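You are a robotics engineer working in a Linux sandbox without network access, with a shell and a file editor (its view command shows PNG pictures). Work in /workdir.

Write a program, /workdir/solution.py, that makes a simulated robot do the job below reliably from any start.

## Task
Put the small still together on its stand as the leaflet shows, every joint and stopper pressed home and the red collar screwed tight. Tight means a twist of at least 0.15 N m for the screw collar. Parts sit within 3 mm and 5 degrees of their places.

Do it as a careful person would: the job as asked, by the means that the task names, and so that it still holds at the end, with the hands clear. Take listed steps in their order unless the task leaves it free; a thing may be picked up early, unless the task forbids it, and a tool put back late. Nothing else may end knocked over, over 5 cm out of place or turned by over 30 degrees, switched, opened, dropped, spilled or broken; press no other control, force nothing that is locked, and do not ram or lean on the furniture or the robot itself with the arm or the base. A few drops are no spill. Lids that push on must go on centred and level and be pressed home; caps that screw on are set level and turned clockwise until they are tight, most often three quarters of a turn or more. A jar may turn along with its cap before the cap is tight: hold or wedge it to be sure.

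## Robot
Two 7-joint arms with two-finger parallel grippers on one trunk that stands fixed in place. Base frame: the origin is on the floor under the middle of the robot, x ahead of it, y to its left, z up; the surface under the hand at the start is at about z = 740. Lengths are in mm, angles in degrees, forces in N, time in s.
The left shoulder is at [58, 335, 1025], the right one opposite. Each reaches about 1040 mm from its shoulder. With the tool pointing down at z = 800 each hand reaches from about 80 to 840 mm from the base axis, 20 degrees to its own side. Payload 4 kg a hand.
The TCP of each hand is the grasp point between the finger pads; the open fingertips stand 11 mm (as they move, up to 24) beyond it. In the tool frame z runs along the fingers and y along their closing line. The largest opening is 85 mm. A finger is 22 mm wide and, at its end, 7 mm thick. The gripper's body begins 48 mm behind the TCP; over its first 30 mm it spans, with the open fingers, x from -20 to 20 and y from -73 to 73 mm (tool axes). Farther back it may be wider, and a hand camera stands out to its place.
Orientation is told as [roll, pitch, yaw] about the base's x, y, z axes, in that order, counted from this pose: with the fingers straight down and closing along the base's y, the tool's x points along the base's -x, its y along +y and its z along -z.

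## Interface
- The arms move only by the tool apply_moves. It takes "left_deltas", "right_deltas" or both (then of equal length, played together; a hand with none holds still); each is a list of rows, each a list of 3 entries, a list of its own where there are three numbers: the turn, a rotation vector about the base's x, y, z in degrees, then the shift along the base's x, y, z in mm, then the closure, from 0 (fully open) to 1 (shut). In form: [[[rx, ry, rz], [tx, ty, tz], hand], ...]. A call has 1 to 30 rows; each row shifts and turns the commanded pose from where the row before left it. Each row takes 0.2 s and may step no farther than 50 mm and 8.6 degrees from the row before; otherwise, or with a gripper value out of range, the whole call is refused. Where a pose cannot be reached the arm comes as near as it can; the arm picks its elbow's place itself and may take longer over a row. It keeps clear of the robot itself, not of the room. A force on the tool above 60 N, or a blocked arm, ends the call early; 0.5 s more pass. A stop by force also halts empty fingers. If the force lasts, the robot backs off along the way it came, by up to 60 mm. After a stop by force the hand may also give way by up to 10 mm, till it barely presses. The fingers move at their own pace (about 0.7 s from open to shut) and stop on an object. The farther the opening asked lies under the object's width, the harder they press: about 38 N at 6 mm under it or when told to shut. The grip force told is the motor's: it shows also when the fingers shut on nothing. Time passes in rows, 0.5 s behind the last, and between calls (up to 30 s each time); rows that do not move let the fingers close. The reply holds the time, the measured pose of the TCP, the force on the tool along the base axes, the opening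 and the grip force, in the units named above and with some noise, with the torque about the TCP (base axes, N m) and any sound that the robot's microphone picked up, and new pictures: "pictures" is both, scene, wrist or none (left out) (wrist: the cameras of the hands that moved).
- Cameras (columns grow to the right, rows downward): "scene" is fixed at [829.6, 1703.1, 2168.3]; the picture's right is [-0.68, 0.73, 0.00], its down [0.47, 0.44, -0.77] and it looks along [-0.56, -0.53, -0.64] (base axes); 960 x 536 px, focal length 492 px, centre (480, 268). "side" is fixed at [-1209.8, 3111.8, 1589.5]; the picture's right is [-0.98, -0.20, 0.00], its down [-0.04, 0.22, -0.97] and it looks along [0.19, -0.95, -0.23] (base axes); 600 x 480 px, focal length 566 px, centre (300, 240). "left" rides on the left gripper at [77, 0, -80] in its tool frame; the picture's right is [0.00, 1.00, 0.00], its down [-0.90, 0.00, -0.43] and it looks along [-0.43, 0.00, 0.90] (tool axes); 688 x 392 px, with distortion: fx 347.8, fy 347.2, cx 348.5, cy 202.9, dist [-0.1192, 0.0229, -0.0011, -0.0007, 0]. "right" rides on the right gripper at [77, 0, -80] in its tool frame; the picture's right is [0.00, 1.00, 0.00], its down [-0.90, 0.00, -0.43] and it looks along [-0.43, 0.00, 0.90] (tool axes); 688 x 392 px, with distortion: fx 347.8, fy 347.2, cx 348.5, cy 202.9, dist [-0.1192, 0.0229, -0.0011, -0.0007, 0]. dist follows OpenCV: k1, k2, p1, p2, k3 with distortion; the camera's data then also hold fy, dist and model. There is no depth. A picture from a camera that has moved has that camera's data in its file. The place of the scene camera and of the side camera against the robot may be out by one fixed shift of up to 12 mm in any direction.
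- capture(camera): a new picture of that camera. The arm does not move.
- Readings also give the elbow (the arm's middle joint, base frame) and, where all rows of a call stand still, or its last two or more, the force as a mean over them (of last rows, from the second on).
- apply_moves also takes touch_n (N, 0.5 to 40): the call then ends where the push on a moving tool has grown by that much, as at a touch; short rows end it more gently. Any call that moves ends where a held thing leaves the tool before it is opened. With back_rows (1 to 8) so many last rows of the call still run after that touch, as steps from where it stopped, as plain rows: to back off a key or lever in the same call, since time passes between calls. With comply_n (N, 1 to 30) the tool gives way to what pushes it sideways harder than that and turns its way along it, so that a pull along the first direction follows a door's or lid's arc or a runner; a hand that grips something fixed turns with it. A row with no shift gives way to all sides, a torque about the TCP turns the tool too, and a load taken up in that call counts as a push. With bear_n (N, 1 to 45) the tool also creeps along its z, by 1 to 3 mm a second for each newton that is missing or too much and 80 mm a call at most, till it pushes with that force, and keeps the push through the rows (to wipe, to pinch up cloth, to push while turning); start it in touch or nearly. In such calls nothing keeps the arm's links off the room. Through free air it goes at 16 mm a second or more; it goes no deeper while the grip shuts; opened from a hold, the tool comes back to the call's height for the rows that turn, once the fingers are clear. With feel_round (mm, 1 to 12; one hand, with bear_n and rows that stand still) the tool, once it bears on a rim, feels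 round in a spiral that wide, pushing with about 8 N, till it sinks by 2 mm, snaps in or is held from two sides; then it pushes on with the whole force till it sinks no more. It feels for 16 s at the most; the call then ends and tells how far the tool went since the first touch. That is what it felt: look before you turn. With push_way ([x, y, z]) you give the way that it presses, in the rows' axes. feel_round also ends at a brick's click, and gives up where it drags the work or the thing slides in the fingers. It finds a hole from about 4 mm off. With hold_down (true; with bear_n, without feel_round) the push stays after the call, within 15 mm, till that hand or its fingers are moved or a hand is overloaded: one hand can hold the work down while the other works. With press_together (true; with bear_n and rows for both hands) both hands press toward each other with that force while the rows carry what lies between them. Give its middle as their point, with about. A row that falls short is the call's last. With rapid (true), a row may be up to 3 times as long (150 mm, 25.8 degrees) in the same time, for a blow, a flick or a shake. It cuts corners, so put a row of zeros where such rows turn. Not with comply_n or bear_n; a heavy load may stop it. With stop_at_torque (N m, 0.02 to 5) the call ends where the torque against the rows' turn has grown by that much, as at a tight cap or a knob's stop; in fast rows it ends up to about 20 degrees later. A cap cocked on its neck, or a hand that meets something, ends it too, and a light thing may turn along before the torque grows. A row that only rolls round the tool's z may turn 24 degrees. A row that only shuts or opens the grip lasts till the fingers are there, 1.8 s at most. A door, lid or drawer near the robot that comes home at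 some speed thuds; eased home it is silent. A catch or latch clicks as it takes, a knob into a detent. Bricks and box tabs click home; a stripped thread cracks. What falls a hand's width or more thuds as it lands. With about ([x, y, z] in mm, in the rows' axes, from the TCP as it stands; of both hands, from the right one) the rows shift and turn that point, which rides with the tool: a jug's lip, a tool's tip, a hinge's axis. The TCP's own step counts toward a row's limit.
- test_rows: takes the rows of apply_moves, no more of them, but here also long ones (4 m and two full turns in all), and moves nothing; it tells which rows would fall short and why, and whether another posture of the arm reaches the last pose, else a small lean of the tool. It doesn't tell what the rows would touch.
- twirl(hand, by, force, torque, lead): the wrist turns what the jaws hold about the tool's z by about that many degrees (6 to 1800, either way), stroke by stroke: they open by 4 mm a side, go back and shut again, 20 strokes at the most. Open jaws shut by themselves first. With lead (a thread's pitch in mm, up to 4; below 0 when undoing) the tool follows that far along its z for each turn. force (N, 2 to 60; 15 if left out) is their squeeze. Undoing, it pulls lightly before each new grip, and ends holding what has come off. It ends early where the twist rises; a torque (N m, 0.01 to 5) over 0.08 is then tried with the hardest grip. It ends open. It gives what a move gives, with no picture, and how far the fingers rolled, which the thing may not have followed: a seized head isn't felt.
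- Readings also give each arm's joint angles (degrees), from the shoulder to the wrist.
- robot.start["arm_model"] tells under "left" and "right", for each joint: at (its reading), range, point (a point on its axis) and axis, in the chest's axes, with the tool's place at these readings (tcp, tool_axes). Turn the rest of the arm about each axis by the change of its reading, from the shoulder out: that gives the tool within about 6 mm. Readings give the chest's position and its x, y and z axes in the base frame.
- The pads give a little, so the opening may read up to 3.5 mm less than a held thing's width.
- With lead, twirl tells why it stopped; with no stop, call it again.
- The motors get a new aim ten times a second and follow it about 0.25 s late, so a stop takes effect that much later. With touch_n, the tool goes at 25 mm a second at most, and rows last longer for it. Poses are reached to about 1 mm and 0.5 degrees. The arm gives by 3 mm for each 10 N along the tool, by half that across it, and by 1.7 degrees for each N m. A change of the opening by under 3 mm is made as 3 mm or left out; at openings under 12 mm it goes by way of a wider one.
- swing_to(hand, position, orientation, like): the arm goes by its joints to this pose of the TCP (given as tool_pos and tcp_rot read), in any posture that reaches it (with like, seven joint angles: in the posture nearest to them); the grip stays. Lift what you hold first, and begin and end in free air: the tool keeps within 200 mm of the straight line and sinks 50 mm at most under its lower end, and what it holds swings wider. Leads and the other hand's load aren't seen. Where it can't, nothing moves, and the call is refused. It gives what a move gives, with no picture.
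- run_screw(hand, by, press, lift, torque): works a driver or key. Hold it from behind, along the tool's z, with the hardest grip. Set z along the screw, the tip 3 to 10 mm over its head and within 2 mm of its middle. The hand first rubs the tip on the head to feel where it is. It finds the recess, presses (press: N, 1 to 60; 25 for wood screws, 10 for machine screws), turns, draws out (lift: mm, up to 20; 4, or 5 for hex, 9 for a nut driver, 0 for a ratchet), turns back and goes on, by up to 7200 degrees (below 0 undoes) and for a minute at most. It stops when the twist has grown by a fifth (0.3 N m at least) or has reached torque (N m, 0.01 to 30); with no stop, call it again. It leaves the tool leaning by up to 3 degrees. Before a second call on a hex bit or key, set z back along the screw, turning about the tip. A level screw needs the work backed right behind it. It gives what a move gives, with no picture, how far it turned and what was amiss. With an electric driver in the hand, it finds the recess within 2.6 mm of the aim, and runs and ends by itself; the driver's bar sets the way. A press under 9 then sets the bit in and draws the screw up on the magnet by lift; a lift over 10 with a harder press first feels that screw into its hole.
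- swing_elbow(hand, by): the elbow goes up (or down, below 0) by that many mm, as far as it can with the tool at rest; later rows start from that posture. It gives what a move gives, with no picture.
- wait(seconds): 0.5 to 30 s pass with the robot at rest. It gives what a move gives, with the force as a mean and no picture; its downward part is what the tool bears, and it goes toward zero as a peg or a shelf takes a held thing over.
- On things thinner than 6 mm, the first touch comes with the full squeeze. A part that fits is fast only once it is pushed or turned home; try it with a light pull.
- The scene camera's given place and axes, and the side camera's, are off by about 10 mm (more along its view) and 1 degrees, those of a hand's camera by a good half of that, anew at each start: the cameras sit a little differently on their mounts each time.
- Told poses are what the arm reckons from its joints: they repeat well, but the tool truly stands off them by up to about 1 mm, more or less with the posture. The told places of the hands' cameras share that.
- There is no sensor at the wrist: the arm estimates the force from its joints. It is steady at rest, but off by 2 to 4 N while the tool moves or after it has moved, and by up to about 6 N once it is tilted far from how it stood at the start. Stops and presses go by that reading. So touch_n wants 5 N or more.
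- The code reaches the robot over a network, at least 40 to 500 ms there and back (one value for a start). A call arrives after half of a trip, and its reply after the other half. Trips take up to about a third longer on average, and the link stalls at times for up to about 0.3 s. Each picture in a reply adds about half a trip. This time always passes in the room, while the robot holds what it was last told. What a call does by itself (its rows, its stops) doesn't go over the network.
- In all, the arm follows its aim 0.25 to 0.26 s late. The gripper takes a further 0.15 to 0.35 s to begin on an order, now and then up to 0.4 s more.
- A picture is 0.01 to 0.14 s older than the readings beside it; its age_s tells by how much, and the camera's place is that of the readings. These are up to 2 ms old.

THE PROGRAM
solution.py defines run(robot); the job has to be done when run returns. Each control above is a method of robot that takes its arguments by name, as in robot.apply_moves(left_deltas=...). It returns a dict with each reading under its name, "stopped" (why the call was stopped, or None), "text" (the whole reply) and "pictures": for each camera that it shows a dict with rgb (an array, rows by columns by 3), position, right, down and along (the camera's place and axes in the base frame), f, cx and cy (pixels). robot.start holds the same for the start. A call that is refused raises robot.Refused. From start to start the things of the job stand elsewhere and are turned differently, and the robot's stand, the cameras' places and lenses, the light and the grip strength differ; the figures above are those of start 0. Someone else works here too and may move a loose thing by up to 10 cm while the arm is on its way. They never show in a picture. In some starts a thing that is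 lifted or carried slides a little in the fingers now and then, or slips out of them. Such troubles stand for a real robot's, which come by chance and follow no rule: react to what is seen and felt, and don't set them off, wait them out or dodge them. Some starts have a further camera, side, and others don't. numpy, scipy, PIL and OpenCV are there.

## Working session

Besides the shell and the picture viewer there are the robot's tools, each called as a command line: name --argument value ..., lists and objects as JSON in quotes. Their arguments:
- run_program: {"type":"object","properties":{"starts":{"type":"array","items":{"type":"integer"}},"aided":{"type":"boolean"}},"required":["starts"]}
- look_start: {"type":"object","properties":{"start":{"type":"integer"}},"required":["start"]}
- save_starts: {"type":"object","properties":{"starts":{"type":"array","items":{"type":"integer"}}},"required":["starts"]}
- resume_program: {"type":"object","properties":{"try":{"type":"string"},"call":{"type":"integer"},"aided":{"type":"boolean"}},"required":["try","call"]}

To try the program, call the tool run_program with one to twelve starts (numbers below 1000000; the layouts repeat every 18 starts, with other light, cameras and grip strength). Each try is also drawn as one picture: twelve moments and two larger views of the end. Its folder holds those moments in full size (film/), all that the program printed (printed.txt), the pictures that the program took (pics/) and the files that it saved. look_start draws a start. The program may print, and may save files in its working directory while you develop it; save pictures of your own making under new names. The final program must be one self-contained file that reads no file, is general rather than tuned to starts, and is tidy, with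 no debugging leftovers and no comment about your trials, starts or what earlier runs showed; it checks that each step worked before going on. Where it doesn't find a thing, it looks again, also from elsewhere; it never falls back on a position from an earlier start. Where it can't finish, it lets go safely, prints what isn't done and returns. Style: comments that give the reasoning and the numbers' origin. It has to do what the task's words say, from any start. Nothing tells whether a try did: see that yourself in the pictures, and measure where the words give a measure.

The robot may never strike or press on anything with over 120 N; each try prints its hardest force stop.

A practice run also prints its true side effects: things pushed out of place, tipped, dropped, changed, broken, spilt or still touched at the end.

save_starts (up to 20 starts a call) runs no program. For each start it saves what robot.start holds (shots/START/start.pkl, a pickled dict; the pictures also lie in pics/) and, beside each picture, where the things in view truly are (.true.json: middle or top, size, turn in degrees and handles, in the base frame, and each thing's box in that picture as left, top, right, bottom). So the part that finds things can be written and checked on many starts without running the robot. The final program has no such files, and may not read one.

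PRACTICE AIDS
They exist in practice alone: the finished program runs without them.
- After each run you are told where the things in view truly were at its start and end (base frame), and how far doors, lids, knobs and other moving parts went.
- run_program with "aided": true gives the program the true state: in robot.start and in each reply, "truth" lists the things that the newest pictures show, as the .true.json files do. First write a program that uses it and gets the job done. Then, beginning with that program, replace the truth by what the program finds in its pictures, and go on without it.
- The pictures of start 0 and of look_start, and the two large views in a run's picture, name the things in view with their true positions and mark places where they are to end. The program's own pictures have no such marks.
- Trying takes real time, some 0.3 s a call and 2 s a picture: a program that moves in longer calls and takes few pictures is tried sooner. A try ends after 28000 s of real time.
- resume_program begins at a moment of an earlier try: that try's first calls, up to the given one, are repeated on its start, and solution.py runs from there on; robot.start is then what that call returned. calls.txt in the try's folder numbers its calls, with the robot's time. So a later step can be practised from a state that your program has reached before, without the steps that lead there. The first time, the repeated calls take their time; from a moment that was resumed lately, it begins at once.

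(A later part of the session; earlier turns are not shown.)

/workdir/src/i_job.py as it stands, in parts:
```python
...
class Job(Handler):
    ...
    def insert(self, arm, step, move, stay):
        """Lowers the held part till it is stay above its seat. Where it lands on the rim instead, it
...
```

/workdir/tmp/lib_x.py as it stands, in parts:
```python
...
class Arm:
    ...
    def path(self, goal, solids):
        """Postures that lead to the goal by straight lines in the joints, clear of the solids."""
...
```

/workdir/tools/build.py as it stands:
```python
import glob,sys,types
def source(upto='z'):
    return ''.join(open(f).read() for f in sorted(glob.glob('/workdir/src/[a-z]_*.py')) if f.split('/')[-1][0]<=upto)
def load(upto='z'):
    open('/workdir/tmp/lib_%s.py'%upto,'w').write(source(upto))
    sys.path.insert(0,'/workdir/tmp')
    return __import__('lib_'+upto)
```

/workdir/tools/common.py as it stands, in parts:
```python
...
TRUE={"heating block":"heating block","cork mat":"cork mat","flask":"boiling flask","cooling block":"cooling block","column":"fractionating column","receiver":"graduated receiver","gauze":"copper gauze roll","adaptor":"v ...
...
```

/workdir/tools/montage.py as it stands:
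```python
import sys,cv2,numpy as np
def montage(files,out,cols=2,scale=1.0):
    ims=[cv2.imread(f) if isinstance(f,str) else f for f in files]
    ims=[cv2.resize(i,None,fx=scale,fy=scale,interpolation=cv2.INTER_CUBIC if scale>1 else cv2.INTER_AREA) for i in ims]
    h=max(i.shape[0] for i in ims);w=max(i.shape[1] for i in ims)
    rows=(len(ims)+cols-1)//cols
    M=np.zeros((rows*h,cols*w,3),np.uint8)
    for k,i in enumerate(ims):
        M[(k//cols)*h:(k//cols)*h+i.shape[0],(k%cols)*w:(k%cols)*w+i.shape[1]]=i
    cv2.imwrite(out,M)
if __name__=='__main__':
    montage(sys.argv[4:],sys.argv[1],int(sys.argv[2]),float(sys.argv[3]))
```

View /workdir/runs/010_start12/film.png

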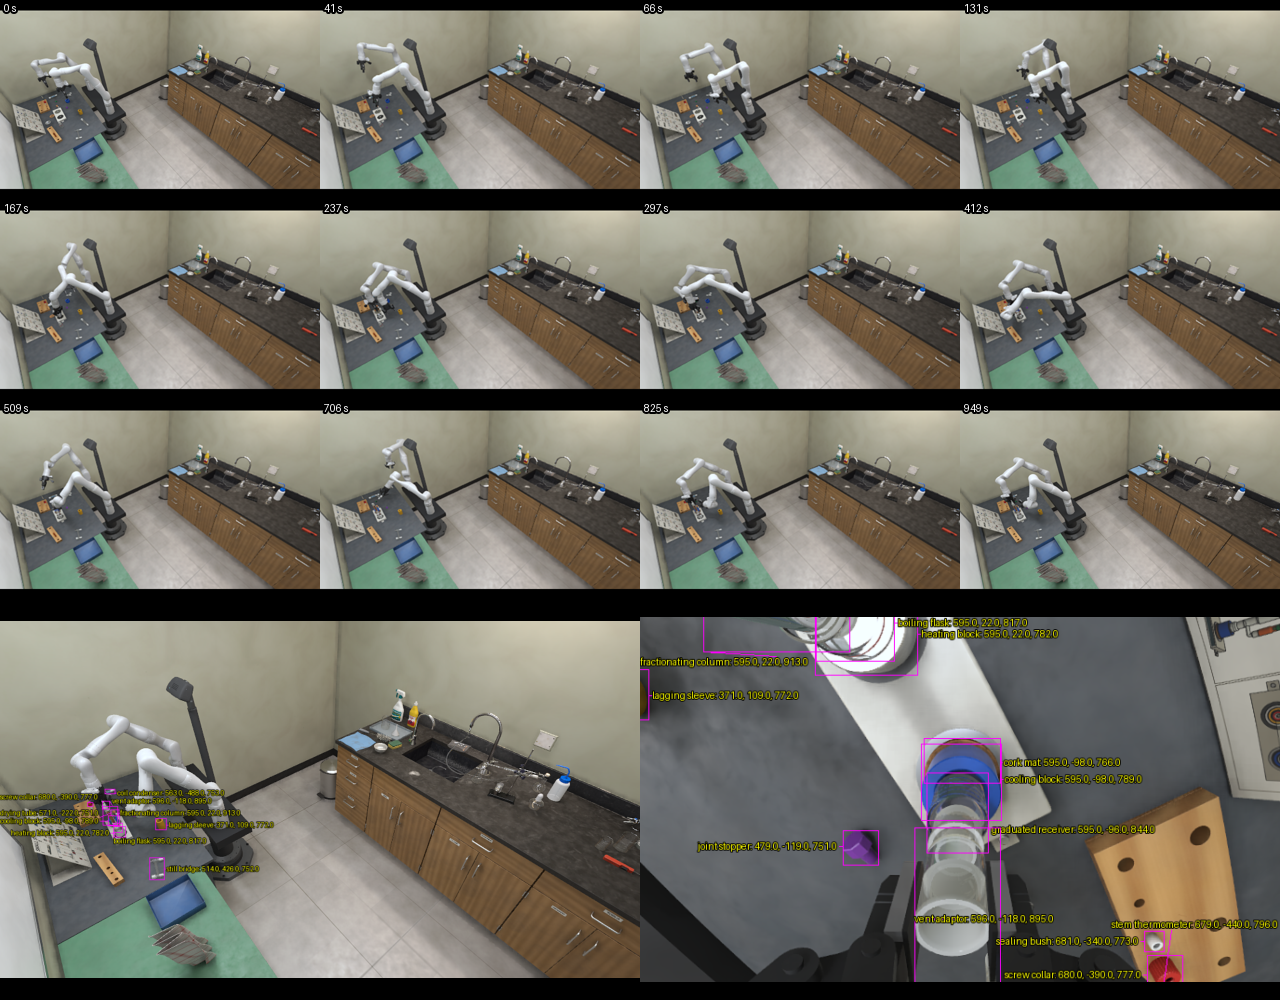

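```bash
cd /workdir && for s in 13 8; do echo "=== $s"; awk '/ adaptor (left|right)/{f=1} f' runs/010_start$s/say.txt | cut -c1-200 | head -42; done
```

```text
=== 13
338 adaptor right False 7.05 [543.5 -147.2 830.3] tilts 0.00 90.00 @695
346  seen 0.70 [[1.4 0.5 -0.3]] err[0.5 0.5 0.3] t90
348  seen 0.64 [[0 0.1 0 ]] err[0.5 0.6 0.5] t90
350  grip 24.40 24.60 [-2.2 -1.1 -0.2]
362  mouth 0.63 [0.3 0.7 0.1] 0.05
362  held 0.58 [0.2 -0.8 -4.1 -1.1 0.8 -1.1] 0.60 [0.7 -1.6 -3.8 -0.3 1.2 -1.2] err[0.1 1.1 1.3] t0
369  low 13.30 [0.8 -0.5 4.3]
374  low 7.80 [-1.5 -1.3 6.1]
376 adaptor right True 0.88 [543.5 -147.2 830.3] tilts 0.00 0.00 @777
384  seen 0.30 [[0.9 1.2 1.8]] err[-0.9 0.5 -4 ] t1
395 inspect ['adaptor'] adaptor [525 -217 792] t73 err[-31.5 -89.1 -76.3] t1 missing [] @815
395 !! the adaptor isn't where it was @815
395 adaptor right True 3.19 [543.5 -147.2 830.3] tilts 19.26 60.00 @815
401  seen 0.10 [[-0.5 2.1 -0.1]] err[-32 -87 -76.4] t1
403  seen 0.06 [[-0.8 1.5 0 ]] err[-32.2 -87.7 -76.3] t1
416 inspect ['adaptor'] adaptor [656 -139 770] t0 err[93.5 -6.7 -98.2] t3 missing [] @878
416 !! the adaptor isn't where it was @878
416 adaptor right True 0.67 [543.5 -147.2 830.3] tilts 0.00 0.00 @878
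422  seen 0.02 [[1.2 -0.7 -0.1]] err[94.8 -7.5 -98.3] t3
434 inspect ['adaptor'] adaptor [674 -1 771] t61 err[111.6 130.7 -97.1] t3 missing [] @944
434 !! the adaptor isn't where it was @944
434 adaptor left True 3.13 [543.5 -147.2 830.3] tilts 19.98 45.00 @944
440  seen 0.00 [[0.3 0.6 0 ]] err[111.9 131.3 -97.1] t3
454 inspect ['adaptor'] adaptor [647 -190 786] t58 err[85.1 -57.8 -81.5] t3 missing [] @1015
454 !! the adaptor isn't where it was @1015
454 aside condenser right 3.17 [327.3 84 755.3] @1015
460  seen 0.50 [[1.9 0.7 0.7]] err[0.1 1.3 0.5] t0
462  seen 0.49 [[-0.3 -0.1 1 ]] err[-0.2 1.2 0.8] t0
464  grip 24.40 24.60 [0.3 -0.6 0.8]
473  held 0.45 [0.2 0.7 0.2 -0.2 -0.6 0.4] 0.46 [0.4 1 0.3 -0.2 -0.7 0.6] err[0.3 0.2 -0.1] t90
477  low 0.24 [0.4 -2.1 -1.7]
479 adaptor right True 1.86 [543.5 -147.2 830.3] tilts 18.03 45.00 @1093
486  seen 0.03 [[-0.2 -0.9 0.1]] err[84.9 -58.7 -80.4] t6
498 inspect ['adaptor'] adaptor [418 -113 752] t92 err[-143.7 19.4 -114.7] t6 missing [] @1128
498 !! the adaptor isn't where it was @1128
498 adaptor right False 4.02 [543.5 -147.2 830.3] tilts 32.12 60.00 @1128
505  seen 0.00 [[-0.4 -0.1 0 ]] err[-144.1 19.2 -114.7] t6
516 inspect ['adaptor'] adaptor [616 -208 793] t106 err[54 -76 -73.6] t6 missing [] @1190
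516 !! the adaptor isn't where it was @1190
516 Traceback (most recent call last): File "solution.py", line 2046, in run try: _run(Spy(robot)) ~~~~^^^^^^^^^^^^ File "solution.py", line 1968, in run job.do(step) ~~~~~~^^^^^^ File "solution.py", 
=== 8
445 adaptor right False 6.64 [543.9 -48.6 830.3] tilts 0.00 90.00 @946
450  seen 0.53 [[0.1 -0.6 -0.1]] err[-2.5 0.1 0.4] t90
452  seen 0.50 [[0 0.3 -0.1]] err[-2.5 0.4 0.3] t90
454  grip 24.50 24.60 [-1 -0.6 0 ]
468  mouth 0.75 [-0.2 0.2 -0.3] 0.06
468  held 0.40 [0 0.1 4.2 -0.7 1.8 -1 ] 0.51 [-0.9 0.4 0.8 -2.6 -6.6 0.6] err[-0.1 2 0.8] t1
474  low 23.45 [2.8 1 3.3]
479  low 23.65 [3.6 2.9 2.6]
484  low 23.95 [1.7 2.2 3.7]
489  low 23.85 [1.7 2.8 2 ]
494  low 23.65 [2.2 3.5 2.6]
504  mouth 0.65 [-1 0.1 0 ] 0.09
504  held 0.53 [0 -0.1 0.6 0.3 0 0.1] 0.53 [0.5 -0.7 0.4 0.6 0.1 0.2] err[-2.1 -4.3 2.2] t2
507  low 23.53 [3.2 3 0.8]
512  low 23.23 [1 2.7 1.7]
515  low 23.43 [1.2 2 3.3]
520  low 23.33 [1.1 2 2.6]
525  low 23.53 [1.5 1.8 2.5]
527 !! the adaptor doesn't go onto its seat @1112
527 !! the adaptor can't be brought to its place @1112
527 !! the adaptor can't be brought to its place @1112
527 !! the adaptor can't be brought to its place @1112
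527 !! the adaptor can't be brought to its place @1112
527 !! the adaptor can't be brought to its place @1112
527 !! the adaptor can't be brought to its place @1112
527 !! the adaptor can't be brought to its place @1112
527 Traceback (most recent call last): File "solution.py", line 2046, in run try: _run(Spy(robot)) ~~~~^^^^^^^^^^^^ File "solution.py", line 1968, in run job.do(step) ~~~~~~^^^^^^ File "solution.py", 
```

```bash
cd /workdir && awk '/ adaptor (left|right)/{f=1} f' runs/010_start0/say.txt | cut -c1-210 | head -150
```

```text
107 aside adaptor right 2.12 [326.2 -435.7 752 ] @253
113  seen 0.53 [[-0.3 0 2.5]] err[1.5 -2.3 2.8] t2
115  seen 0.54 [[-0.2 1 1.8]] err[1.3 -1.3 2.1] t2
117  grip 24.40 24.60 [1.5 0.1 1.5]
128  held 0.35 [0.8 1.1 0.1 0.9 1.2 -0.9] 0.46 [3.6 -0.1 0.5 1.7 2.7 -3.4] err[1.4 0.1 -0.2] t90
132  low 0.26 [-0.2 -1.4 2.4]
134 cork mat right True 3.00 [545.4 -47.3 761.8] tilts 0.00 0.00 @306
139  seen 0.67 [[-0.6 -0.6 -0.9]] err[1.6 0 -1.1] t0
141  seen 0.69 [[-0.2 -0.3 -1.3]] err[1.5 -0.2 -1.5] t0
143  grip 58.00 57.60 [0.3 -0.6 2.1]
160  mouth 0.52 [-1.1 1 -0.6] 0.01
160  held 0.36 [0.2 0 0 -1.6 0.9 0.6] 0.41 [2.2 0.8 0 -1.5 1.4 1.4] err[-0.7 0.4 0.6] t0
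167  low 1.04 [1.3 -0.7 3.4]
170  after 0.57 [0.5 -0.7 -1.7] 0.07 err[0.9 -1.1 -1.9] t0
170  home True
170 flask left True 0.67 [545.1 72.7 775.8] tilts 0.00 0.00 @373
176  seen 0.66 [[-0.6 0.6 1.3]] err[-0.8 0.3 1.1] t0
178  seen 0.63 [[-0.1 0.4 0.7]] err[-0.9 0.7 0.5] t0
180  grip 39.60 40.00 [-0.2 -1.1 1 ]
196  mouth 0.61 [1 -1 0.3] 0.12
196  held 0.65 [0.4 0 0 1.2 -0.1 0.4] 0.69 [1.2 -0.1 0 1.3 0.9 0.5] err[1.1 0.2 0.2] t0
204  low -0.06 [0.5 -1.1 2 ]
207  after 0.60 [0 -0.8 1.8] 0.62 err[0 -0.5 1.6] t0
207  home True
207 cooling block left True 0.34 [545.4 -47.3 769.8] tilts 0.00 0.00 @443
212  seen 0.78 [[0.3 -0.5 0.9]] err[0.1 0.4 0.7] t0
214  seen 0.72 [[-0.2 0.2 0.1]] err[-0.1 0.6 -0.1] t0
216  grip 52.00 51.60 [-0.2 -0.6 1.3]
229  mouth 0.50 [0.4 0.3 -0.7] 0.01
229  held 0.65 [0 0 0 0.4 0.1 -0.2] 0.66 [-0.1 0 0 0.4 0.1 -0.2] err[0.3 0.6 -0.2] t0
236  low -0.04 [0 0.2 1.4]
239  after 0.71 [-0.5 0.7 -0.6] 0.13 err[-0.1 0.4 -0.9] t0
239  home True
239 column left True 7.40 [545.1 72.7 836.8] tilts 30.06 90.00 @493
244  seen 0.73 [[-0.8 -0.1 -0.6]] err[-0.7 -0.4 -0.9] t92
246  seen 0.74 [[0 0 -0.7]] err[-0.7 -0.4 -1.1] t92
248  grip 22.80 23.00 [-1 0.3 1 ]
259  mouth 0.64 [1.1 -0.8 -0.2] 0.06
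259  held 0.51 [-0.1 0 0 1.8 -2.2 0.3] 0.50 [-0.1 0 0 1.8 -2.2 0.3] err[0.9 -0.4 0.1] t0
266  low 1.65 [0.2 0.2 1.8]
274  note heard: snap
280  press -0.1:5 -0.1:7 -0.2:8 -0.4:12 -0.5:12 -0.9:15 -1.4:16 -2.4:17 -2.5:19 -3.1:23 -3.5:25 -4.1:25 -4.7:26 -4.0:5 [-1.2 4.2]
280  pressed True -2.35
283  after 0.18 [0 1.5 -0.2] 0.22 err[0.2 1.9 -0.9] t0
290  after 0.54 [-1.3 -0.8 -0.1] 0.94 err[0 -0.3 -0.8] t0
290  home True
290 receiver right True 0.30 [545.4 -47.3 783.8] tilts 0.00 0.00 @579
294  seen 0.71 [[-0.6 -2 1.8]] err[0.9 0.3 1.6] t0
296  seen 0.72 [[-0.2 -0.2 1.3]] err[0.7 0.1 1.1] t0
298  grip 24.40 24.60 [-0.1 -0.4 2.4]
313  mouth 0.71 [-0.7 -0.1 -0.9] 0.01
313  held 0.73 [0.1 -0.1 0 -1.4 -0.1 -0.7] 0.73 [0 -0.2 0 -1.2 -0.1 -0.7] err[0 0.3 -0.8] t0
320  low -0.06 [0.2 -0.4 6.6]
323  after 0.62 [0.8 0.2 1.7] 0.70 err[1.5 0.2 1.5] t0
323  home True
323 gauze left True 3.59 [545.1 72.7 911.3] tilts 0.00 0.00 @642
327  seen 0.72 [[-1.3 -1.1 0.3]] err[-1.8 0 -3.9] t0
329  seen 0.80 [[0.2 0 0.7]] err[-1.6 0 -3.5] t0
331  grip 14.00 13.60 [0.7 -0.7 1.2]
346  mouth 0.72 [1.2 -0.8 0.7] 0.10
346  held 0.59 [0 0 0 1.8 0.4 -1.7] 0.76 [0.3 0.1 0 1.8 0.6 5.7] err[1.4 0.1 -5.8] t0
354  low 46.53 [1.2 -1 3.3]
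357  after 0.53 [0.7 2.5 -0.1] 0.08 err[0.7 2.2 -0.8] t0
357  home True
357 adaptor right True 2.72 [545.4 -47.3 830.8] tilts 45.00 45.00 @710
361  seen 0.57 [[0.2 0.5 -0.4]] err[2.2 2.5 0.6] t90
363  seen 0.58 [[0 -0.2 -0.6]] err[2.2 2.3 0.4] t90
365  grip 24.40 24.60 [0.1 -0.3 2.5]
376  mouth 0.78 [-0.4 0 -1 ] 0.08
376  held 0.63 [-0.3 0.4 1.7 -1.2 0.2 -2.5] 0.69 [-1.8 1.6 2.3 -2.8 -1.3 -3.4] err[0.1 0 0.4] t0
383  low 13.21 [0.9 0.2 -0.6]
388  low 8.81 [0.8 0.3 2.3]
400  note heard: snap
406  press 0.0:6 -0.2:8 -0.2:9 -0.3:13 -0.3:15 -0.4:16 -0.8:18 -1.5:19 -2.8:18 -4.0:20 -4.4:21 -9.1:17 -9.2:18 -9.4:22 -9.5:23 -9.6:24 -9.7:26 -8.9:5 [-0.4 -2.2]
406  pressed True -0.09
409  after 0.67 [0.3 -0.4 2.8] 0.33 err[0.7 0 3.2] t1
409  home True
409 sleeve left True 0.92 [545.1 72.7 864.8] tilts 0.00 0.00 @788
413  seen 0.75 [[0 0.2 -0.7]] err[-0.1 -0.2 -0.4] t0
415  seen 0.70 [[-0.4 -0.1 -1.1]] err[-0.6 -0.3 -0.8] t0
417  grip 40.00 43.80 [0.9 -1.5 -0.1]
430  mouth 0.56 [1.1 -0.9 0.2] 0.03
430  held 0.63 [0 0 0 0 1.6 1.5] 0.58 [0.2 0.3 0 0 1.6 1.6] err[0 1.3 0.6] t0
437  low 123.87 [0.4 -0.4 -0.4]
442  low 123.77 [0.8 0 0.2]
449  low 8.67 [0.1 -0.8 1.6]
452  after 0.82 [2 -0.8 -1.5] 0.54 err[0.4 1 -1.2] t0
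452  home True
452 condenser right True 2.55 [545.4 -47.3 870.8] tilts 45.00 45.00 @868
459  seen 0.68 [[-0.1 -0.3 -0.7]] err[1.6 -0.2 -0.8] t90
461  seen 0.58 [[0.1 0.1 -0.1]] err[1.7 -0.1 -0.1] t90
463  grip 32.00 32.00 [-1.6 0.7 2.3]
473  mouth 0.59 [-0.2 0.3 -1.6] 0.09
473  held 0.54 [-0.5 -0.1 -0.1 -1.5 -0.2 -1.1] 0.55 [-0.8 -0.2 0.5 -1.5 -0.7 -1.1] err[-0.6 -0.2 -1 ] t1
480  low 2.37 [1.7 -0.2 2.7]
487  note heard: snap
493  press -0.2:4 -0.3:7 -0.3:10 -0.7:12 -0.8:14 -0.9:16 -2.1:16 -2.1:18 -2.2:20 -2.3:22 -2.3:25 -2.4:26 -1.6:3 [-1.1 -2 ]
493  pressed True 0.77
496  after 0.50 [1.3 0.1 0.3] 0.18 err[1.7 0.8 -0.5] t0
496  home True
496 drying tube right True 3.13 [545.4 -92.3 870.8] tilts 15.00 75.00 @936
500  seen 0.70 [[0.1 -0.8 0.2]] err[0.6 0.4 -0.1] t90
502  seen 0.66 [[0 0 0.6]] err[0.6 0.4 0.3] t90
504  grip 22.10 22 [-0.2 0.4 2.1]
517  mouth 0.63 [1.2 -0.6 1.9] 0.03
517  held 0.40 [0 0 0 -1.7 1 -0.7] 0.45 [-0.4 0.4 0 -2.5 0.2 -5.2] err[-0.4 0.5 -0.4] t0
524  low 0.31 [2.5 -1 8.5]
528  note heard: snap
531  press -0.6:12 -1.3:13 -1.8:15 -2.5:17 -2.8:19 -3.3:21 -2.9:12 [0.7 -6 ]
531  pressed False -2.59
534  after 0.20 [0.7 -1.3 2.2] 0.12 err[-3 6.3 2.4] t5
545  after 0.07 [-2 1.4 -0.8] 0.05 err[-5.6 9.1 -0.6] t5
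545  NOT SEEN
545  over right 1.69 0.00
558  low 0.51 [-0.1 1.3 3.2]
574  press -0.2:5 -0.4:7 -0.4:8 -0.7:10 -0.9:11 -1.0:12 -1.1:14 -1.2:18 -1.3:19 -1.6:22 -1.7:23 -1.9:25 -1.9:27 -1.9:29 -2.0:32 -1.0:3 [-1.8 -2.7]
574  pressed on True -0.49
575  home True
575 bridge left False 6.53 [386.4 310.9 740.5] tilts 21.09 73.45 @1073
580  seen 0.74 [[0.8 -0.4 -2.4]] err[1 0.4 -2.4] t90
582  seen 0.73 [[0.1 -0.2 -2.5]] err[1.1 0.2 -2.5] t90
584  grip 13.60 12.00 [-0.9 -0.5 1 ]
594  held 0.43 [0.2 0.1 0 1.3 0.1 -0.7] 0.45 [1.2 0.1 -0.4 1.3 0.9 -0.9] err[-0.5 0 -0.9] t3
598  low -0.99 [0.1 -0.2 0.7]
600 bridge left True 0.51 [545.4 -47.3 958.8] tilts 6.69 3.69 @1133
607  seen 0.42 [[-0.7 -0.7 -1.5]] err[-1.7 0.3 -1.2] t3
609  seen 0.40 [[-0.1 0.1 -1.4]] err[-1.8 0.4 -1.1] t3
611  grip 13.10 12.00 [-0.3 -1.9 1.3]
624  mouth 0.27 [0 -1.7 2.7] 0.05
624  mouth 0.42 [1.2 -1 -0.3] 0.06
624  held 0.49 [0.2 0.5 0.5 0.7 1.2 0.1] 0.52 [0.3 1.5 0.4 0.1 1.2 0.1] err[0.1 -0.2 0.2] t2
631  low 21.19 [1 -1.5 0.2]
636  low 21.19 [-0.8 -0.7 1.3]
641  low 20.69 [-0.3 -0.9 1.7]
646  low 20.79 [0 -0.6 0.6]
651  low 21.09 [0.4 -1.6 1.1]
661  mouth 0.26 [1.1 -1.7 2.2] 0.02
661  mouth 0.42 [1.3 -0.9 -0.2] 0.05
661  held 0.49 [-0.3 0.3 -0.9 -0.1 0.1 0.4] 0.50 [-0.3 0.8 -1 -0.5 0.1 0.4] err[1.4 0.3 0.2] t1
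668  low 21.67 [1.6 -1.3 1.5]
673  low 21.47 [-0.4 -0.9 1.7]
678  low 21.27 [0.4 -1.3 0.9]
683  low 21.27 [-1 -0.4 1.2]
688  low 21.47 [0.1 -0.5 0.8]
690 !! the bridge doesn't go onto its seat @1274
698  held 0.51 [0.2 0 0.4 1 0.9 0 ] 0.53 [1.1 -0.1 0.3 0.9 0.9 0.1] err[0.2 0 1.2] t3
702  low 0.37 [0.2 -0.6 1.7]
704 bridge left True 0.67 [545.4 -47.3 958.8] tilts 6.69 3.69 @1300
708  seen 0.50 [[-0.6 0.8 -1.6]] err[-0.6 -0.2 -1.3] t3
710  seen 0.48 [[0.4 0.1 -2.1]] err[-0.3 -0.1 -1.7] t3
```

```bash
cd /workdir && awk '/^704 bridge/{f=1} f' runs/010_start0/say.txt | grep -v "  low \|  seen " | cut -c1-190 | head -120
```

```text
704 bridge left True 0.67 [545.4 -47.3 958.8] tilts 6.69 3.69 @1300
712  grip 13.10 12.00 [0.9 -0.9 0.9]
727  mouth 0.22 [0.4 -1.7 1 ] 0.04
727  mouth 0.39 [0 -1 0.6] 0.04
727  held 0.51 [0.3 -0.2 -1.1 0.7 0.5 -0.9] 0.51 [0.4 -0.6 -1 0.9 0.5 -1 ] err[1.5 0 0.2] t1
763  mouth 0.20 [0.9 -2.4 1.3] 0.04
763  mouth 0.39 [1.1 -0.5 -0.4] 0.02
763  held 0.38 [-1.3 0 -0.6 0.6 -1.1 -0.6] 0.49 [-4.6 0.6 1 0.6 -3.6 7.5] err[3.2 0.3 -3.5] t5
789 !! the bridge doesn't go onto its seat @1432
797  held 0.50 [0 0.6 0 0.4 1.4 0.4] 0.51 [0.1 0.8 0.1 0.4 1.3 0.6] err[-0.2 0.3 0.3] t5
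803 bridge left True 0.88 [545.4 -47.3 958.8] tilts 21.69 18.69 @1459
811  grip 13.10 12.00 [0.1 -1.2 0.6]
826  mouth 0.23 [0.4 -1.6 2.1] 0.03
826  mouth 0.39 [0.4 -2.1 0.2] 0.06
826  held 0.46 [-0.5 -0.3 0.3 1.6 1 1.4] 0.46 [-0.8 -0.8 0.4 2 0.8 1.4] err[0.4 -0.2 -1.7] t1
862  mouth 0.22 [0.9 -1.7 2.5] 0.03
862  mouth 0.36 [0.5 -1.5 0.3] 0.05
862  held 0.50 [-0.4 -0.1 -0.3 0.8 -0.9 2.7] 0.50 [-0.4 -0.2 -0.3 0.9 -0.9 2.7] err[2 -0.3 -0.2] t1
891 !! the bridge doesn't go onto its seat @1595
899  held 0.44 [0 0.2 -0.7 0.9 2.5 0.8] 0.43 [0.5 0.3 -0.5 1 2.3 1 ] err[0.2 -0.3 1.3] t4
905 bridge left True 1.20 [545.4 -47.3 958.8] tilts 3.00 0.00 @1622
913  grip 23.90 24.00 [-0.4 -1.5 0.3]
928  mouth 0.15 [-0.2 0.9 -0.5] 0.04
928  mouth 0.64 [0.9 -1.1 0.6] 0.07
928  held 0.41 [0.3 0 0.3 1.9 -0.3 -0.3] 0.41 [0.3 0.4 0.2 1.6 -0.3 -0.3] err[1.7 -0.6 0.7] t0
935  mouth 0.21 [1.6 0.4 -2.1] 0.04
935  mouth 0.61 [0.9 -1.3 0.4] 0.13
935  held 0.41 [0 0.1 -0.2 -0.3 0.1 -0.3] 0.41 [-0.1 0.8 -0.3 -0.8 0 -0.2] err[1.8 -0.5 0.4] t0
971  mouth 0.15 [1.4 0.5 -1.9] 0.01
971  mouth 0.46 [-1.1 -2.5 1.5] 0.07
971  held 0.30 [-0.1 0 -2.8 -1 -0.2 -1.6] 0.47 [-6.7 -0.3 0 0.2 -4.7 14.8] err[3 0.1 -7.9] t7
979  mouth 0.17 [0.9 0.6 -1.4] 0.02
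979  mouth 0.50 [-0.8 -2.2 0.9] 0.09
979  held 0.43 [-0.2 0 0 -0.1 0 0.1] 0.44 [-0.3 -0.2 0.1 0 0 0.1] err[1.1 0 1.3] t7
979 !! the bridge and its seat can't be made out @1764
987  held 0.44 [0.2 -0.1 0.8 1.6 -0.3 -1 ] 0.48 [1.4 -0.5 0.4 2.1 1.1 -1.7] err[0.4 -0.6 0.3] t3
993 bridge left True 1.20 [545.4 -47.3 958.8] tilts 3.00 0.00 @1793
1001  grip 23.90 24.00 [0.4 -0.9 1.3]
1016  mouth 0.17 [1.4 1 -0.7] 0.03
1016  mouth 0.65 [0.4 -1.7 0.6] 0.07
1016  held 0.45 [0 -0.1 -0.2 1.9 -0.3 -0.7] 0.44 [0 0.5 -0.4 1.3 -0.3 -0.7] err[1.3 -0.5 0.2] t1
1022  mouth 0.21 [1.4 0.6 -2.1] 0.03
1022  mouth 0.60 [0.3 -1.8 0.5] 0.12
1022  held 0.45 [0.1 -0.1 0.1 0.3 0.1 -0.1] 0.45 [0.1 -0.1 0.1 0.3 0.1 -0.1] err[1.4 -0.6 0.1] t1
1053  note heard: snap
1060  press -0.1:2 -0.4:5 -0.6:6 -4.5:5 -4.6:6 -4.5:7 -4.5:10 -4.6:11 -4.7:14 -4.7:14 -4.8:18 -5.0:19 -5.0:21 -6.0:22 -6.1:24 -8.2:24 -9.1:23 -10.1:24 -10.6:25 -11.9:24 -11.8:2 [-0.3 -2.7]
1060  pressed False -3.67
1063  after 0.57 [1.6 -0.8 0 ] 0.21 err[-0.3 0.8 -1.4] t0
1063  over left 1.63 8.00
1083  press -0.1:6 -0.1:7 -0.1:10 -0.2:11 -0.2:14 -0.3:16 -0.3:18 -0.3:20 -0.4:22 -0.4:23 -0.5:26 -0.7:28 -0.7:29 -0.8:32 0.0:5 [-1.3 0.1]
1083  pressed on True -0.29
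1084  note stopped in row 3 (left hand): the held thing left the tool; the commanded pose is now the measured one
1084 !! the left arm was stopped in row 3 (left hand): the held thing left the tool; the commanded pose is now the measured one @1930
1084 plug right True 5.85 [545.4 -92.3 929.8] tilts 0.00 90.00 @1930
1094  grip 16.30 17.60 [1.4 -0.6 1.5]
1108  mouth 0.51 [2.4 -0.8 0.6] 0.05
1108  held 0.68 [-0.1 0 0 -1.3 0.4 -1.6] 0.73 [-5.4 1.5 0 -1.6 -0.2 -1.4] err[-0.2 0.7 -0.3] t0
1120  note heard: snap
1129  press -0.1:5 -0.7:9 -0.9:10 -1.8:12 -5.3:8 -5.3:10 -5.8:12 -5.9:15 -6.0:17 -6.7:19 -6.9:21 -7.2:23 -7.8:24 -6.4:6 [3.7 -7.2]
1129  pressed False -1.11
1132  after 0.03 [0.4 -0.9 1.3] 0.01 err[-2.2 0.8 0.3] t1
1140  after 0.76 [2.5 -2.2 -0.3] 0.13 err[-0.1 -0.6 -1.3] t1
1140  over right 1.89 0.00
1165  press -0.3:7 -0.4:8 -0.8:10 -0.9:12 -0.8:14 -1.1:17 -1.3:19 -1.4:20 -1.8:22 -1.8:24 -2.0:25 -2.3:27 -2.7:29 -2.9:32 -0.8:9 [-0.3 -6.9]
1165  pressed on True -0.23
1166  note stopped in row 3 (right hand): the held thing left the tool; the commanded pose is now the measured one
1166 !! the right arm was stopped in row 3 (right hand): the held thing left the tool; the commanded pose is now the measured one @2065
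1166 bush right True 4.33 [545.4 72.7 1033.8] tilts 15.00 15.00 @2065
1176  grip 10.80 12.60 [0.6 -1.2 1 ]
1186  mouth 0.56 [-0.4 -2.8 -1.4] 0.05
1186  held 0.36 [0 0 0 -1 -0.5 0.4] 0.43 [-12.8 3.4 0 -1.6 -1.2 1.2] err[-0.1 0.1 -0.6] t1
1223  mouth 0.46 [-0.8 -1.7 -1 ] 0.04
1223  held 0.50 [0 0 0 -1 -0.7 -0.5] 0.56 [7 -1.8 0 -0.8 -0.1 -0.8] err[-1.3 -0.3 -0.3] t13
1233  after 0.43 [1.5 -0.3 1.1] 0.09 err[1.9 3.4 -4.1] t35
1233  over right 2.80 8.00
1265  press -0.5:4 -1.2:5 -1.4:6 -1.9:8 -2.5:8 -2.8:10 -3.1:11 -3.3:12 -3.6:14 -4.2:16 -4.5:17 -4.7:18 -5.0:19 -5.1:20 -5.7:22 -6.4:24 -6.5:25 -6.8:27 -6.9:28 -6.9:30 -6.9:31 -3.7:7 [-0.9 3.
1265  pressed on True 1.70
1266  home True
1266 stopper right True 3.82 [545.4 -47.3 1001.8] tilts 27.00 45.00 @2231
1275  grip 23.90 23.00 [-0.4 -0.1 1.2]
1287  mouth 0.53 [0.1 -2.8 -1.3] 0.22
1287  held 0.64 [0 0 0 -1.4 0 1.7] 0.65 [0.1 -0.1 0 -1.4 0 1.8] err[0 -0.7 -1.1] t1
1301  note heard: snap
1308  press -0.2:5 -0.3:7 -0.3:9 -0.5:12 -0.7:13 -0.8:15 -1.7:15 -1.7:18 -1.8:20 -1.9:20 -2.0:23 -1.9:24 -2.0:26 -1.3:4 [-0.1 -2.3]
1308  pressed True 0.46
1311  after 0.60 [0.4 -2.1 -0.6] 0.12 err[0.7 0.5 -0.4] t1
1311  home True
1311 collar right True 2.77 [545.4 72.7 1028.8] tilts 15.00 15.00 @2308
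1320  grip 25.50 26 [0.7 0.5 1.7]
1333  mouth 0.46 [-0.1 -3.2 -1.7] 0.11
1333  held 0.73 [0.1 0 0 -1.3 -1.2 -1 ] 0.76 [2 -0.1 0 -1.3 -0.9 -1 ] err[-0.5 -0.6 -1.3] t0
1369  mouth 0.30 [0.1 -2.9 -1.1] 0.10
1369  held 0.75 [0.1 0 0 -0.6 0.1 0.8] 0.78 [2.6 -0.7 0 -0.5 0.7 0.9] err[-0.2 -0.3 -0.9] t1
1396 !! the collar doesn't go onto its seat @2467
1399  note stopped (right hand): the held thing left the tool; the commanded pose is now the measured one
1399 !! the collar slipped out of the fingers @2475
1427  note stops so far: 1, the hardest at 67 N | stopped (right hand): the force on the tool passed its limit at 67 N (the readings are from after the stop); the commanded pose is now the m
1427 !! the right arm was stopped (right hand): the force on the tool passed its limit at 67 N (the readings are from after the stop); the commanded pose is now the measured one @2534
1428  note stops so far: 1, the hardest at 67 N
1429  note stops so far: 1, the hardest at 67 N
1430  note stops so far: 1, the hardest at 67 N
1431  note stops so far: 1, the hardest at 67 N
1432  note stops so far: 1, the hardest at 67 N
1434  note stops so far: 1, the hardest at 67 N
1435  note stops so far: 1, the hardest at 67 N
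1436  note stops so far: 1, the hardest at 67 N
1438  note stops so far: 1, the hardest at 67 N
1440  note stops so far: 1, the hardest at 67 N
1442  note stops so far: 1, the hardest at 67 N
1444  note stops so far: 1, the hardest at 67 N
1445  note stops so far: 1, the hardest at 67 N
1446  note stops so far: 1, the hardest at 67 N
1448  note stops so far: 1, the hardest at 67 N
1449  note stops so far: 1, the hardest at 67 N
1451  note stops so far: 1, the hardest at 67 N
1452  note stops so far: 1, the hardest at 67 N
1454  note stops so far: 2, the hardest at 67 N | stopped (right hand): the force on the tool passed its limit at 62 N (the readings are from after the stop); the commanded pose is now the m
1454 !! the right arm was stopped (right hand): the force on the tool passed its limit at 62 N (the readings are from after the stop); the commanded pose is now the measured one @2586
1455  note stops so far: 2, the hardest at 67 N
1456  note stops so far: 2, the hardest at 67 N
```

View /workdir/runs/010_start0/film.png

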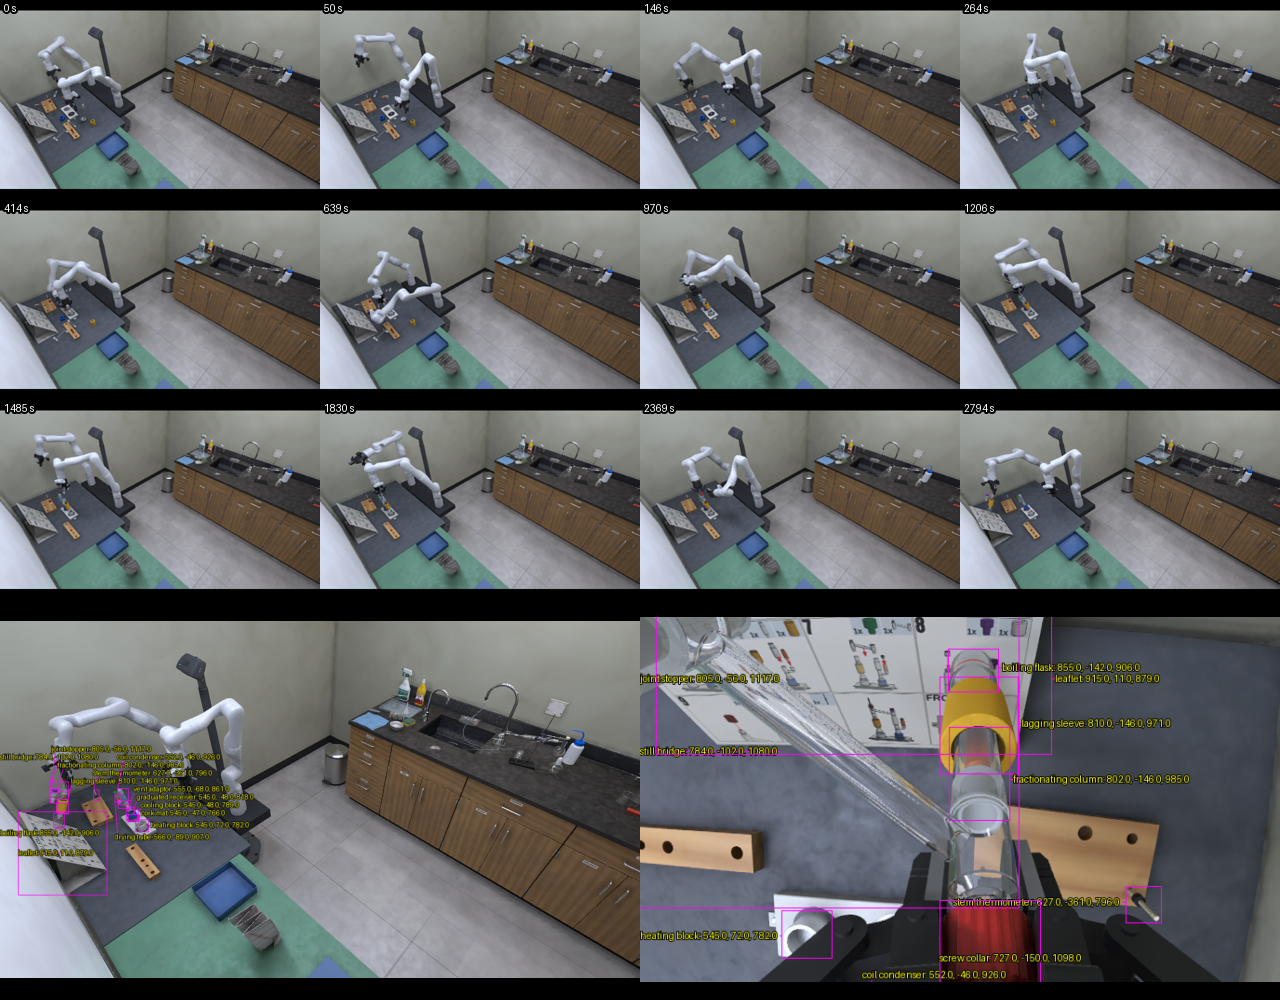

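```bash
cd /workdir && awk '$1>=1020 && $1<=1400' runs/010_start0/say.txt | grep "  low " | awk '{printf "%s:%s %s %s %s | ", $1,$3,$4,$5,$6} END{print ""}'; cat tools/show.py | head -40; cat > tmp/tr.py <<'EOF'
import pickle,sys,glob,numpy as np
sys.path.insert(0,'/workdir/tools')
from common import TRUE
run=sys.argv[1];a,b=int(sys.argv[2]),int(sys.argv[3]);names=sys.argv[4:]
last=None
for f in sorted(glob.glob(f'/workdir/runs/{run}/v*.pkl')):
    n=int(f[-8:-4])
    if not a<=n<=b: continue
    d=pickle.load(open(f,'rb'));t=d['truth']
    s=' | '.join('%s %s t%s y%s'%(k[:5],np.round(t[TRUE[k]]['centre'],1).tolist(),t[TRUE[k]].get('tilt'),t[TRUE[k]].get('turn')) for k in names if TRUE[k] in t)
    if s!=last: print(n,s)
    last=s
EOF
python - <<'EOF'
import pickle
d=pickle.load(open('/workdir/runs/010_start12/v0361.pkl','rb'));print(d['truth']['vent adaptor'])
EOF
python tmp/tr.py 010_start12 300 450 receiver adaptor "cooling block"; python tmp/tr.py 010_start13 355 520 receiver adaptor
```

```text
1029:9.13 [0.3 0.1 0.7] | 1034:9.23 [-0.1 -0.9 1.3] | 1039:8.13 [0.4 -0.9 0 | 1068:-0.29 [0.7 -1.2 4.2] | 1115:5.29 [3.7 -0.6 2.1] | 1150:0.57 [0.4 -2.5 5.3] | 1193:6.42 [0.4 1 6.2] | 1198:6.62 [-0.1 -0.2 5.2] | 1202:6.42 [1.2 -0.5 5.3] | 1207:6.62 [1.4 0.1 2.9] | 1212:6.52 [0.8 0.4 5.8] | 1230:4.19 [0.9 0.2 5.1] | 1243:5.40 [-0.9 -0.4 3 | 1294:1.76 [0.8 1.2 2.7] | 1340:9.01 [-0.1 0.7 1.7] | 1345:9.11 [0.2 1 1.6] | 1350:9.11 [1.5 0.8 -0.8] | 1354:9.11 [1.6 -0.2 0.6] | 1359:9.21 [-0.3 1.6 0.9] | 1374:9.04 [0.6 0.4 1.7] | 1379:9.24 [-1.2 0.8 1.9] | 1384:9.24 [0.4 0 0.9] | 1389:9.24 [0.8 0.6 1.5] | 1394:9.44 [0.1 -0.2 0.8] | 
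"show.py run call[:n] ... [-o] : pictures taken last before these calls; -o overlays what was believed"
import sys;sys.path.insert(0,'/workdir/tools')
from common import *
a=[x for x in sys.argv[2:] if x[0]!='-'];V=views_of(sys.argv[1],*[tuple(map(int,x.split(':'))) if ':' in x else int(x) for x in a]);ims=[]
for v in V:
    it=[(PARTS[n],T) for n,T in v.d['places'].items() if n in PARTS]+[(PARTS[h],T@g) for T,q,gap,h,g in v.d['arms'] if h]
    ims.append(overlay(v,it if '-o' in sys.argv else [],1))
montage(ims,'/workdir/tmp/m.png',min(3,len(ims)) if len(ims)!=4 else 2)
{'name': 'vent adaptor', 'centre': [584.0, -78.0, 868.0], 'size': [67.0, 24.0, 61.0], 'yaw': 119.0, 'tilt': 3, 'foot_top_z': [836.0, 900.0]}
304 recei [594.0, -98.0, 818.0] t0 yNone | adapt [368.0, -396.0, 751.0] t90 yNone | cooli [595.0, -98.0, 789.0] t0 yNone
338 recei [594.0, -98.0, 818.0] t0 yNone | adapt [585.0, -78.0, 893.0] t0 yNone | cooli [595.0, -98.0, 789.0] t0 yNone
361 recei [595.0, -98.0, 818.0] t0 yNone | adapt [584.0, -78.0, 868.0] t3 yNone | cooli [595.0, -98.0, 789.0] t0 yNone
375 recei [595.0, -97.0, 850.0] t2 yNone | adapt [594.0, -118.0, 901.0] t1 yNone | cooli [595.0, -98.0, 789.0] t0 yNone
413 recei [595.0, -94.0, 842.0] t4 yNone | adapt [594.0, -115.0, 893.0] t2 yNone | cooli [595.0, -98.0, 789.0] t0 yNone
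358 recei [545.0, -147.0, 818.0] t0 yNone | adapt [554.0, -130.0, 894.0] t0 yNone
384 recei [545.0, -147.0, 818.0] t0 yNone | adapt [556.0, -128.0, 868.0] t1 yNone
408 recei [544.0, -147.0, 818.0] t2 yNone | adapt [551.0, -127.0, 868.0] t5 yNone
411 recei [545.0, -148.0, 818.0] t0 yNone | adapt [562.0, -132.0, 868.0] t3 yNone
462 recei [546.0, -147.0, 818.0] t2 yNone | adapt [563.0, -131.0, 868.0] t4 yNone
471 recei [545.0, -148.0, 818.0] t0 yNone | adapt [562.0, -132.0, 867.0] t6 yNone
```

```bash
cd /workdir && for s in 12 13 8 0; do d=runs/010_start$s; echo $s $(ls $d/v*.pkl | wc -l) $(stat -c '%y' $d/say.txt | cut -c12-19) $(stat -c '%y' $d/film.png | cut -c12-19) $(stat -c '%y' $(ls $d/v*.pkl | head -1) | cut -c12-19) $(stat -c '%y' $(ls $d/v*.pkl | tail -1) | cut -c12-19) $(ls $d/pics | head -1 | xargs -I{} stat -c '%y' $d/pics/{} | cut -c12-19); awk '/ column (left|right)/{f=1} /receiver (left|right)/{f=0} f' $d/say.txt | grep -E "low|press |!!" | cut -c1-200; done; ls runs/010_start0 | grep -v "^v0\|^v1\|^s0\|^s1"; tail -3 runs/010_start0/calls.txt | cut -c1-200; du -sh runs; df -h /workdir | tail -1
```

```text
12 67 12:56:06 00:00:00 12:37:13 12:54:46 00:00:00
223  low 1.19 [0.2 0.2 -0.4]
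238  press -0.1:2 -0.1:4 -0.2:5 -0.2:8 -0.2:9 -0.3:12 -0.4:14 -0.5:15 -1.5:18 -1.5:20 -1.5:22 -1.6:25 -1.6:25 -1.7:26 -1.2:1 [-3.4 4 ]
13 97 13:01:04 00:00:00 12:37:13 13:00:37 00:00:00
236  low 0.45 [1.4 -1.4 -0.4]
249  press -0.1:1 -0.2:4 -0.2:6 -0.3:9 -0.3:10 -0.5:13 -0.7:14 -0.7:16 -1.6:18 -1.6:21 -1.6:22 -1.7:25 -1.4:2 [-0.7 2.5]
8 76 12:58:11 00:00:00 12:37:14 12:57:18 00:00:00
365  low 1.07 [2.5 -3 0.1]
377  press -0.2:3 -0.2:5 -0.2:6 -0.4:10 -0.5:11 -0.7:14 -1.4:15 -1.5:18 -1.5:20 -1.6:24 -1.6:26 -1.2:1 [0 -0.4]
0 209 13:52:05 00:00:00 12:37:14 13:51:58 00:00:00
266  low 1.65 [0.2 0.2 1.8]
280  press -0.1:5 -0.1:7 -0.2:8 -0.4:12 -0.5:12 -0.9:15 -1.4:16 -2.4:17 -2.5:19 -3.1:23 -3.5:25 -4.1:25 -4.7:26 -4.0:5 [-1.2 4.2]
calls.txt
film
film.png
pics
printed.txt
say.txt
solution.py
text.txt
1559 2791.2 s swing_to
1560 2791.3 s capture
1561 2794.2 s swing_to
1.1G	runs
/dev/vda        252G  2.6G   79G   4% /
```

```bash
cd /workdir && python tools/show.py 010_start0 376:2 409 473:2 545:2 && python tmp/tr.py 010_start0 370 1400 receiver adaptor condenser "drying tube" | head -40
```

```text
374 recei [545.0, -47.0, 818.0] t0 yNone | adapt [545.0, -68.0, 893.0] t0 yNone | conde [524.0, -450.0, 753.0] t90 yNone | dryin [757.0, -388.0, 751.0] t90 yNone
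376 recei [545.0, -47.0, 818.0] t0 yNone | adapt [545.0, -69.0, 893.0] t0 yNone | conde [524.0, -450.0, 753.0] t90 yNone | dryin [757.0, -388.0, 751.0] t90 yNone
409 recei [545.0, -47.0, 818.0] t0 yNone | adapt [546.0, -69.0, 861.0] t1 yNone | conde [524.0, -450.0, 753.0] t90 yNone | dryin [757.0, -388.0, 751.0] t90 yNone
470 recei [545.0, -47.0, 818.0] t0 yNone | adapt [546.0, -69.0, 861.0] t1 yNone | conde [552.0, -47.0, 960.0] t1 yNone | dryin [757.0, -388.0, 751.0] t90 yNone
496 recei [545.0, -49.0, 818.0] t0 yNone | adapt [546.0, -70.0, 862.0] t0 yNone | conde [552.0, -48.0, 926.0] t0 yNone | dryin [757.0, -388.0, 751.0] t90 yNone
512 recei [545.0, -49.0, 818.0] t0 yNone | adapt [546.0, -70.0, 862.0] t0 yNone | conde [552.0, -48.0, 926.0] t0 yNone | dryin [544.0, -92.0, 935.0] t0 yNone
534 recei [545.0, -49.0, 819.0] t3 yNone | adapt [547.0, -73.0, 861.0] t5 yNone | conde [552.0, -57.0, 926.0] t5 yNone | dryin [549.0, -100.0, 905.0] t5 yNone
580 recei [545.0, -48.0, 818.0] t2 yNone | adapt [547.0, -72.0, 861.0] t4 yNone | conde [552.0, -55.0, 926.0] t4 yNone | dryin [550.0, -99.0, 905.0] t4 yNone
655 recei [545.0, -49.0, 819.0] t3 yNone | adapt [548.0, -73.0, 861.0] t5 yNone | conde [553.0, -56.0, 926.0] t5 yNone | dryin [550.0, -100.0, 905.0] t5 yNone
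695 recei [545.0, -49.0, 819.0] t3 yNone | adapt [547.0, -73.0, 861.0] t5 yNone | conde [553.0, -56.0, 926.0] t5 yNone | dryin [550.0, -100.0, 905.0] t5 yNone
758 recei [545.0, -49.0, 819.0] t3 yNone | adapt [547.0, -73.0, 861.0] t5 yNone | conde [553.0, -57.0, 926.0] t5 yNone | dryin [550.0, -100.0, 905.0] t5 yNone
794 recei [545.0, -49.0, 819.0] t3 yNone | adapt [547.0, -73.0, 861.0] t5 yNone | conde [552.0, -57.0, 926.0] t5 yNone | dryin [549.0, -101.0, 905.0] t5 yNone
857 recei [545.0, -49.0, 819.0] t3 yNone | adapt [547.0, -74.0, 861.0] t5 yNone | conde [553.0, -57.0, 926.0] t5 yNone | dryin [549.0, -101.0, 905.0] t5 yNone
896 recei [545.0, -49.0, 819.0] t3 yNone | adapt [547.0, -74.0, 861.0] t5 yNone | conde [553.0, -57.0, 926.0] t5 yNone | dryin [548.0, -101.0, 905.0] t5 yNone
1063 recei [545.0, -48.0, 818.0] t0 yNone | adapt [547.0, -69.0, 861.0] t1 yNone | conde [553.0, -49.0, 926.0] t1 yNone | dryin [548.0, -93.0, 907.0] t1 yNone
1090 recei [546.0, -48.0, 818.0] t0 yNone | adapt [547.0, -70.0, 861.0] t1 yNone | conde [553.0, -49.0, 926.0] t1 yNone | dryin [548.0, -94.0, 907.0] t1 yNone
1132 recei [545.0, -47.0, 818.0] t0 yNone | adapt [546.0, -69.0, 861.0] t1 yNone | conde [552.0, -49.0, 926.0] t1 yNone | dryin [548.0, -94.0, 907.0] t1 yNone
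1172 recei [545.0, -47.0, 818.0] t0 yNone | adapt [549.0, -69.0, 861.0] t1 yNone | conde [552.0, -48.0, 926.0] t1 yNone | dryin [552.0, -93.0, 907.0] t1 yNone
1217 recei [545.0, -47.0, 818.0] t0 yNone | adapt [549.0, -69.0, 861.0] t1 yNone | conde [552.0, -48.0, 926.0] t1 yNone | dryin [553.0, -93.0, 907.0] t1 yNone
1271 recei [545.0, -48.0, 818.0] t0 yNone | adapt [549.0, -70.0, 861.0] t1 yNone | conde [552.0, -48.0, 926.0] t1 yNone | dryin [553.0, -93.0, 907.0] t1 yNone
1311 recei [546.0, -48.0, 818.0] t1 yNone | adapt [549.0, -70.0, 861.0] t1 yNone | conde [553.0, -49.0, 926.0] t1 yNone | dryin [553.0, -94.0, 907.0] t1 yNone
1365 recei [546.0, -48.0, 818.0] t1 yNone | adapt [550.0, -70.0, 861.0] t1 yNone | conde [553.0, -49.0, 926.0] t1 yNone | dryin [554.0, -94.0, 907.0] t1 yNone
```

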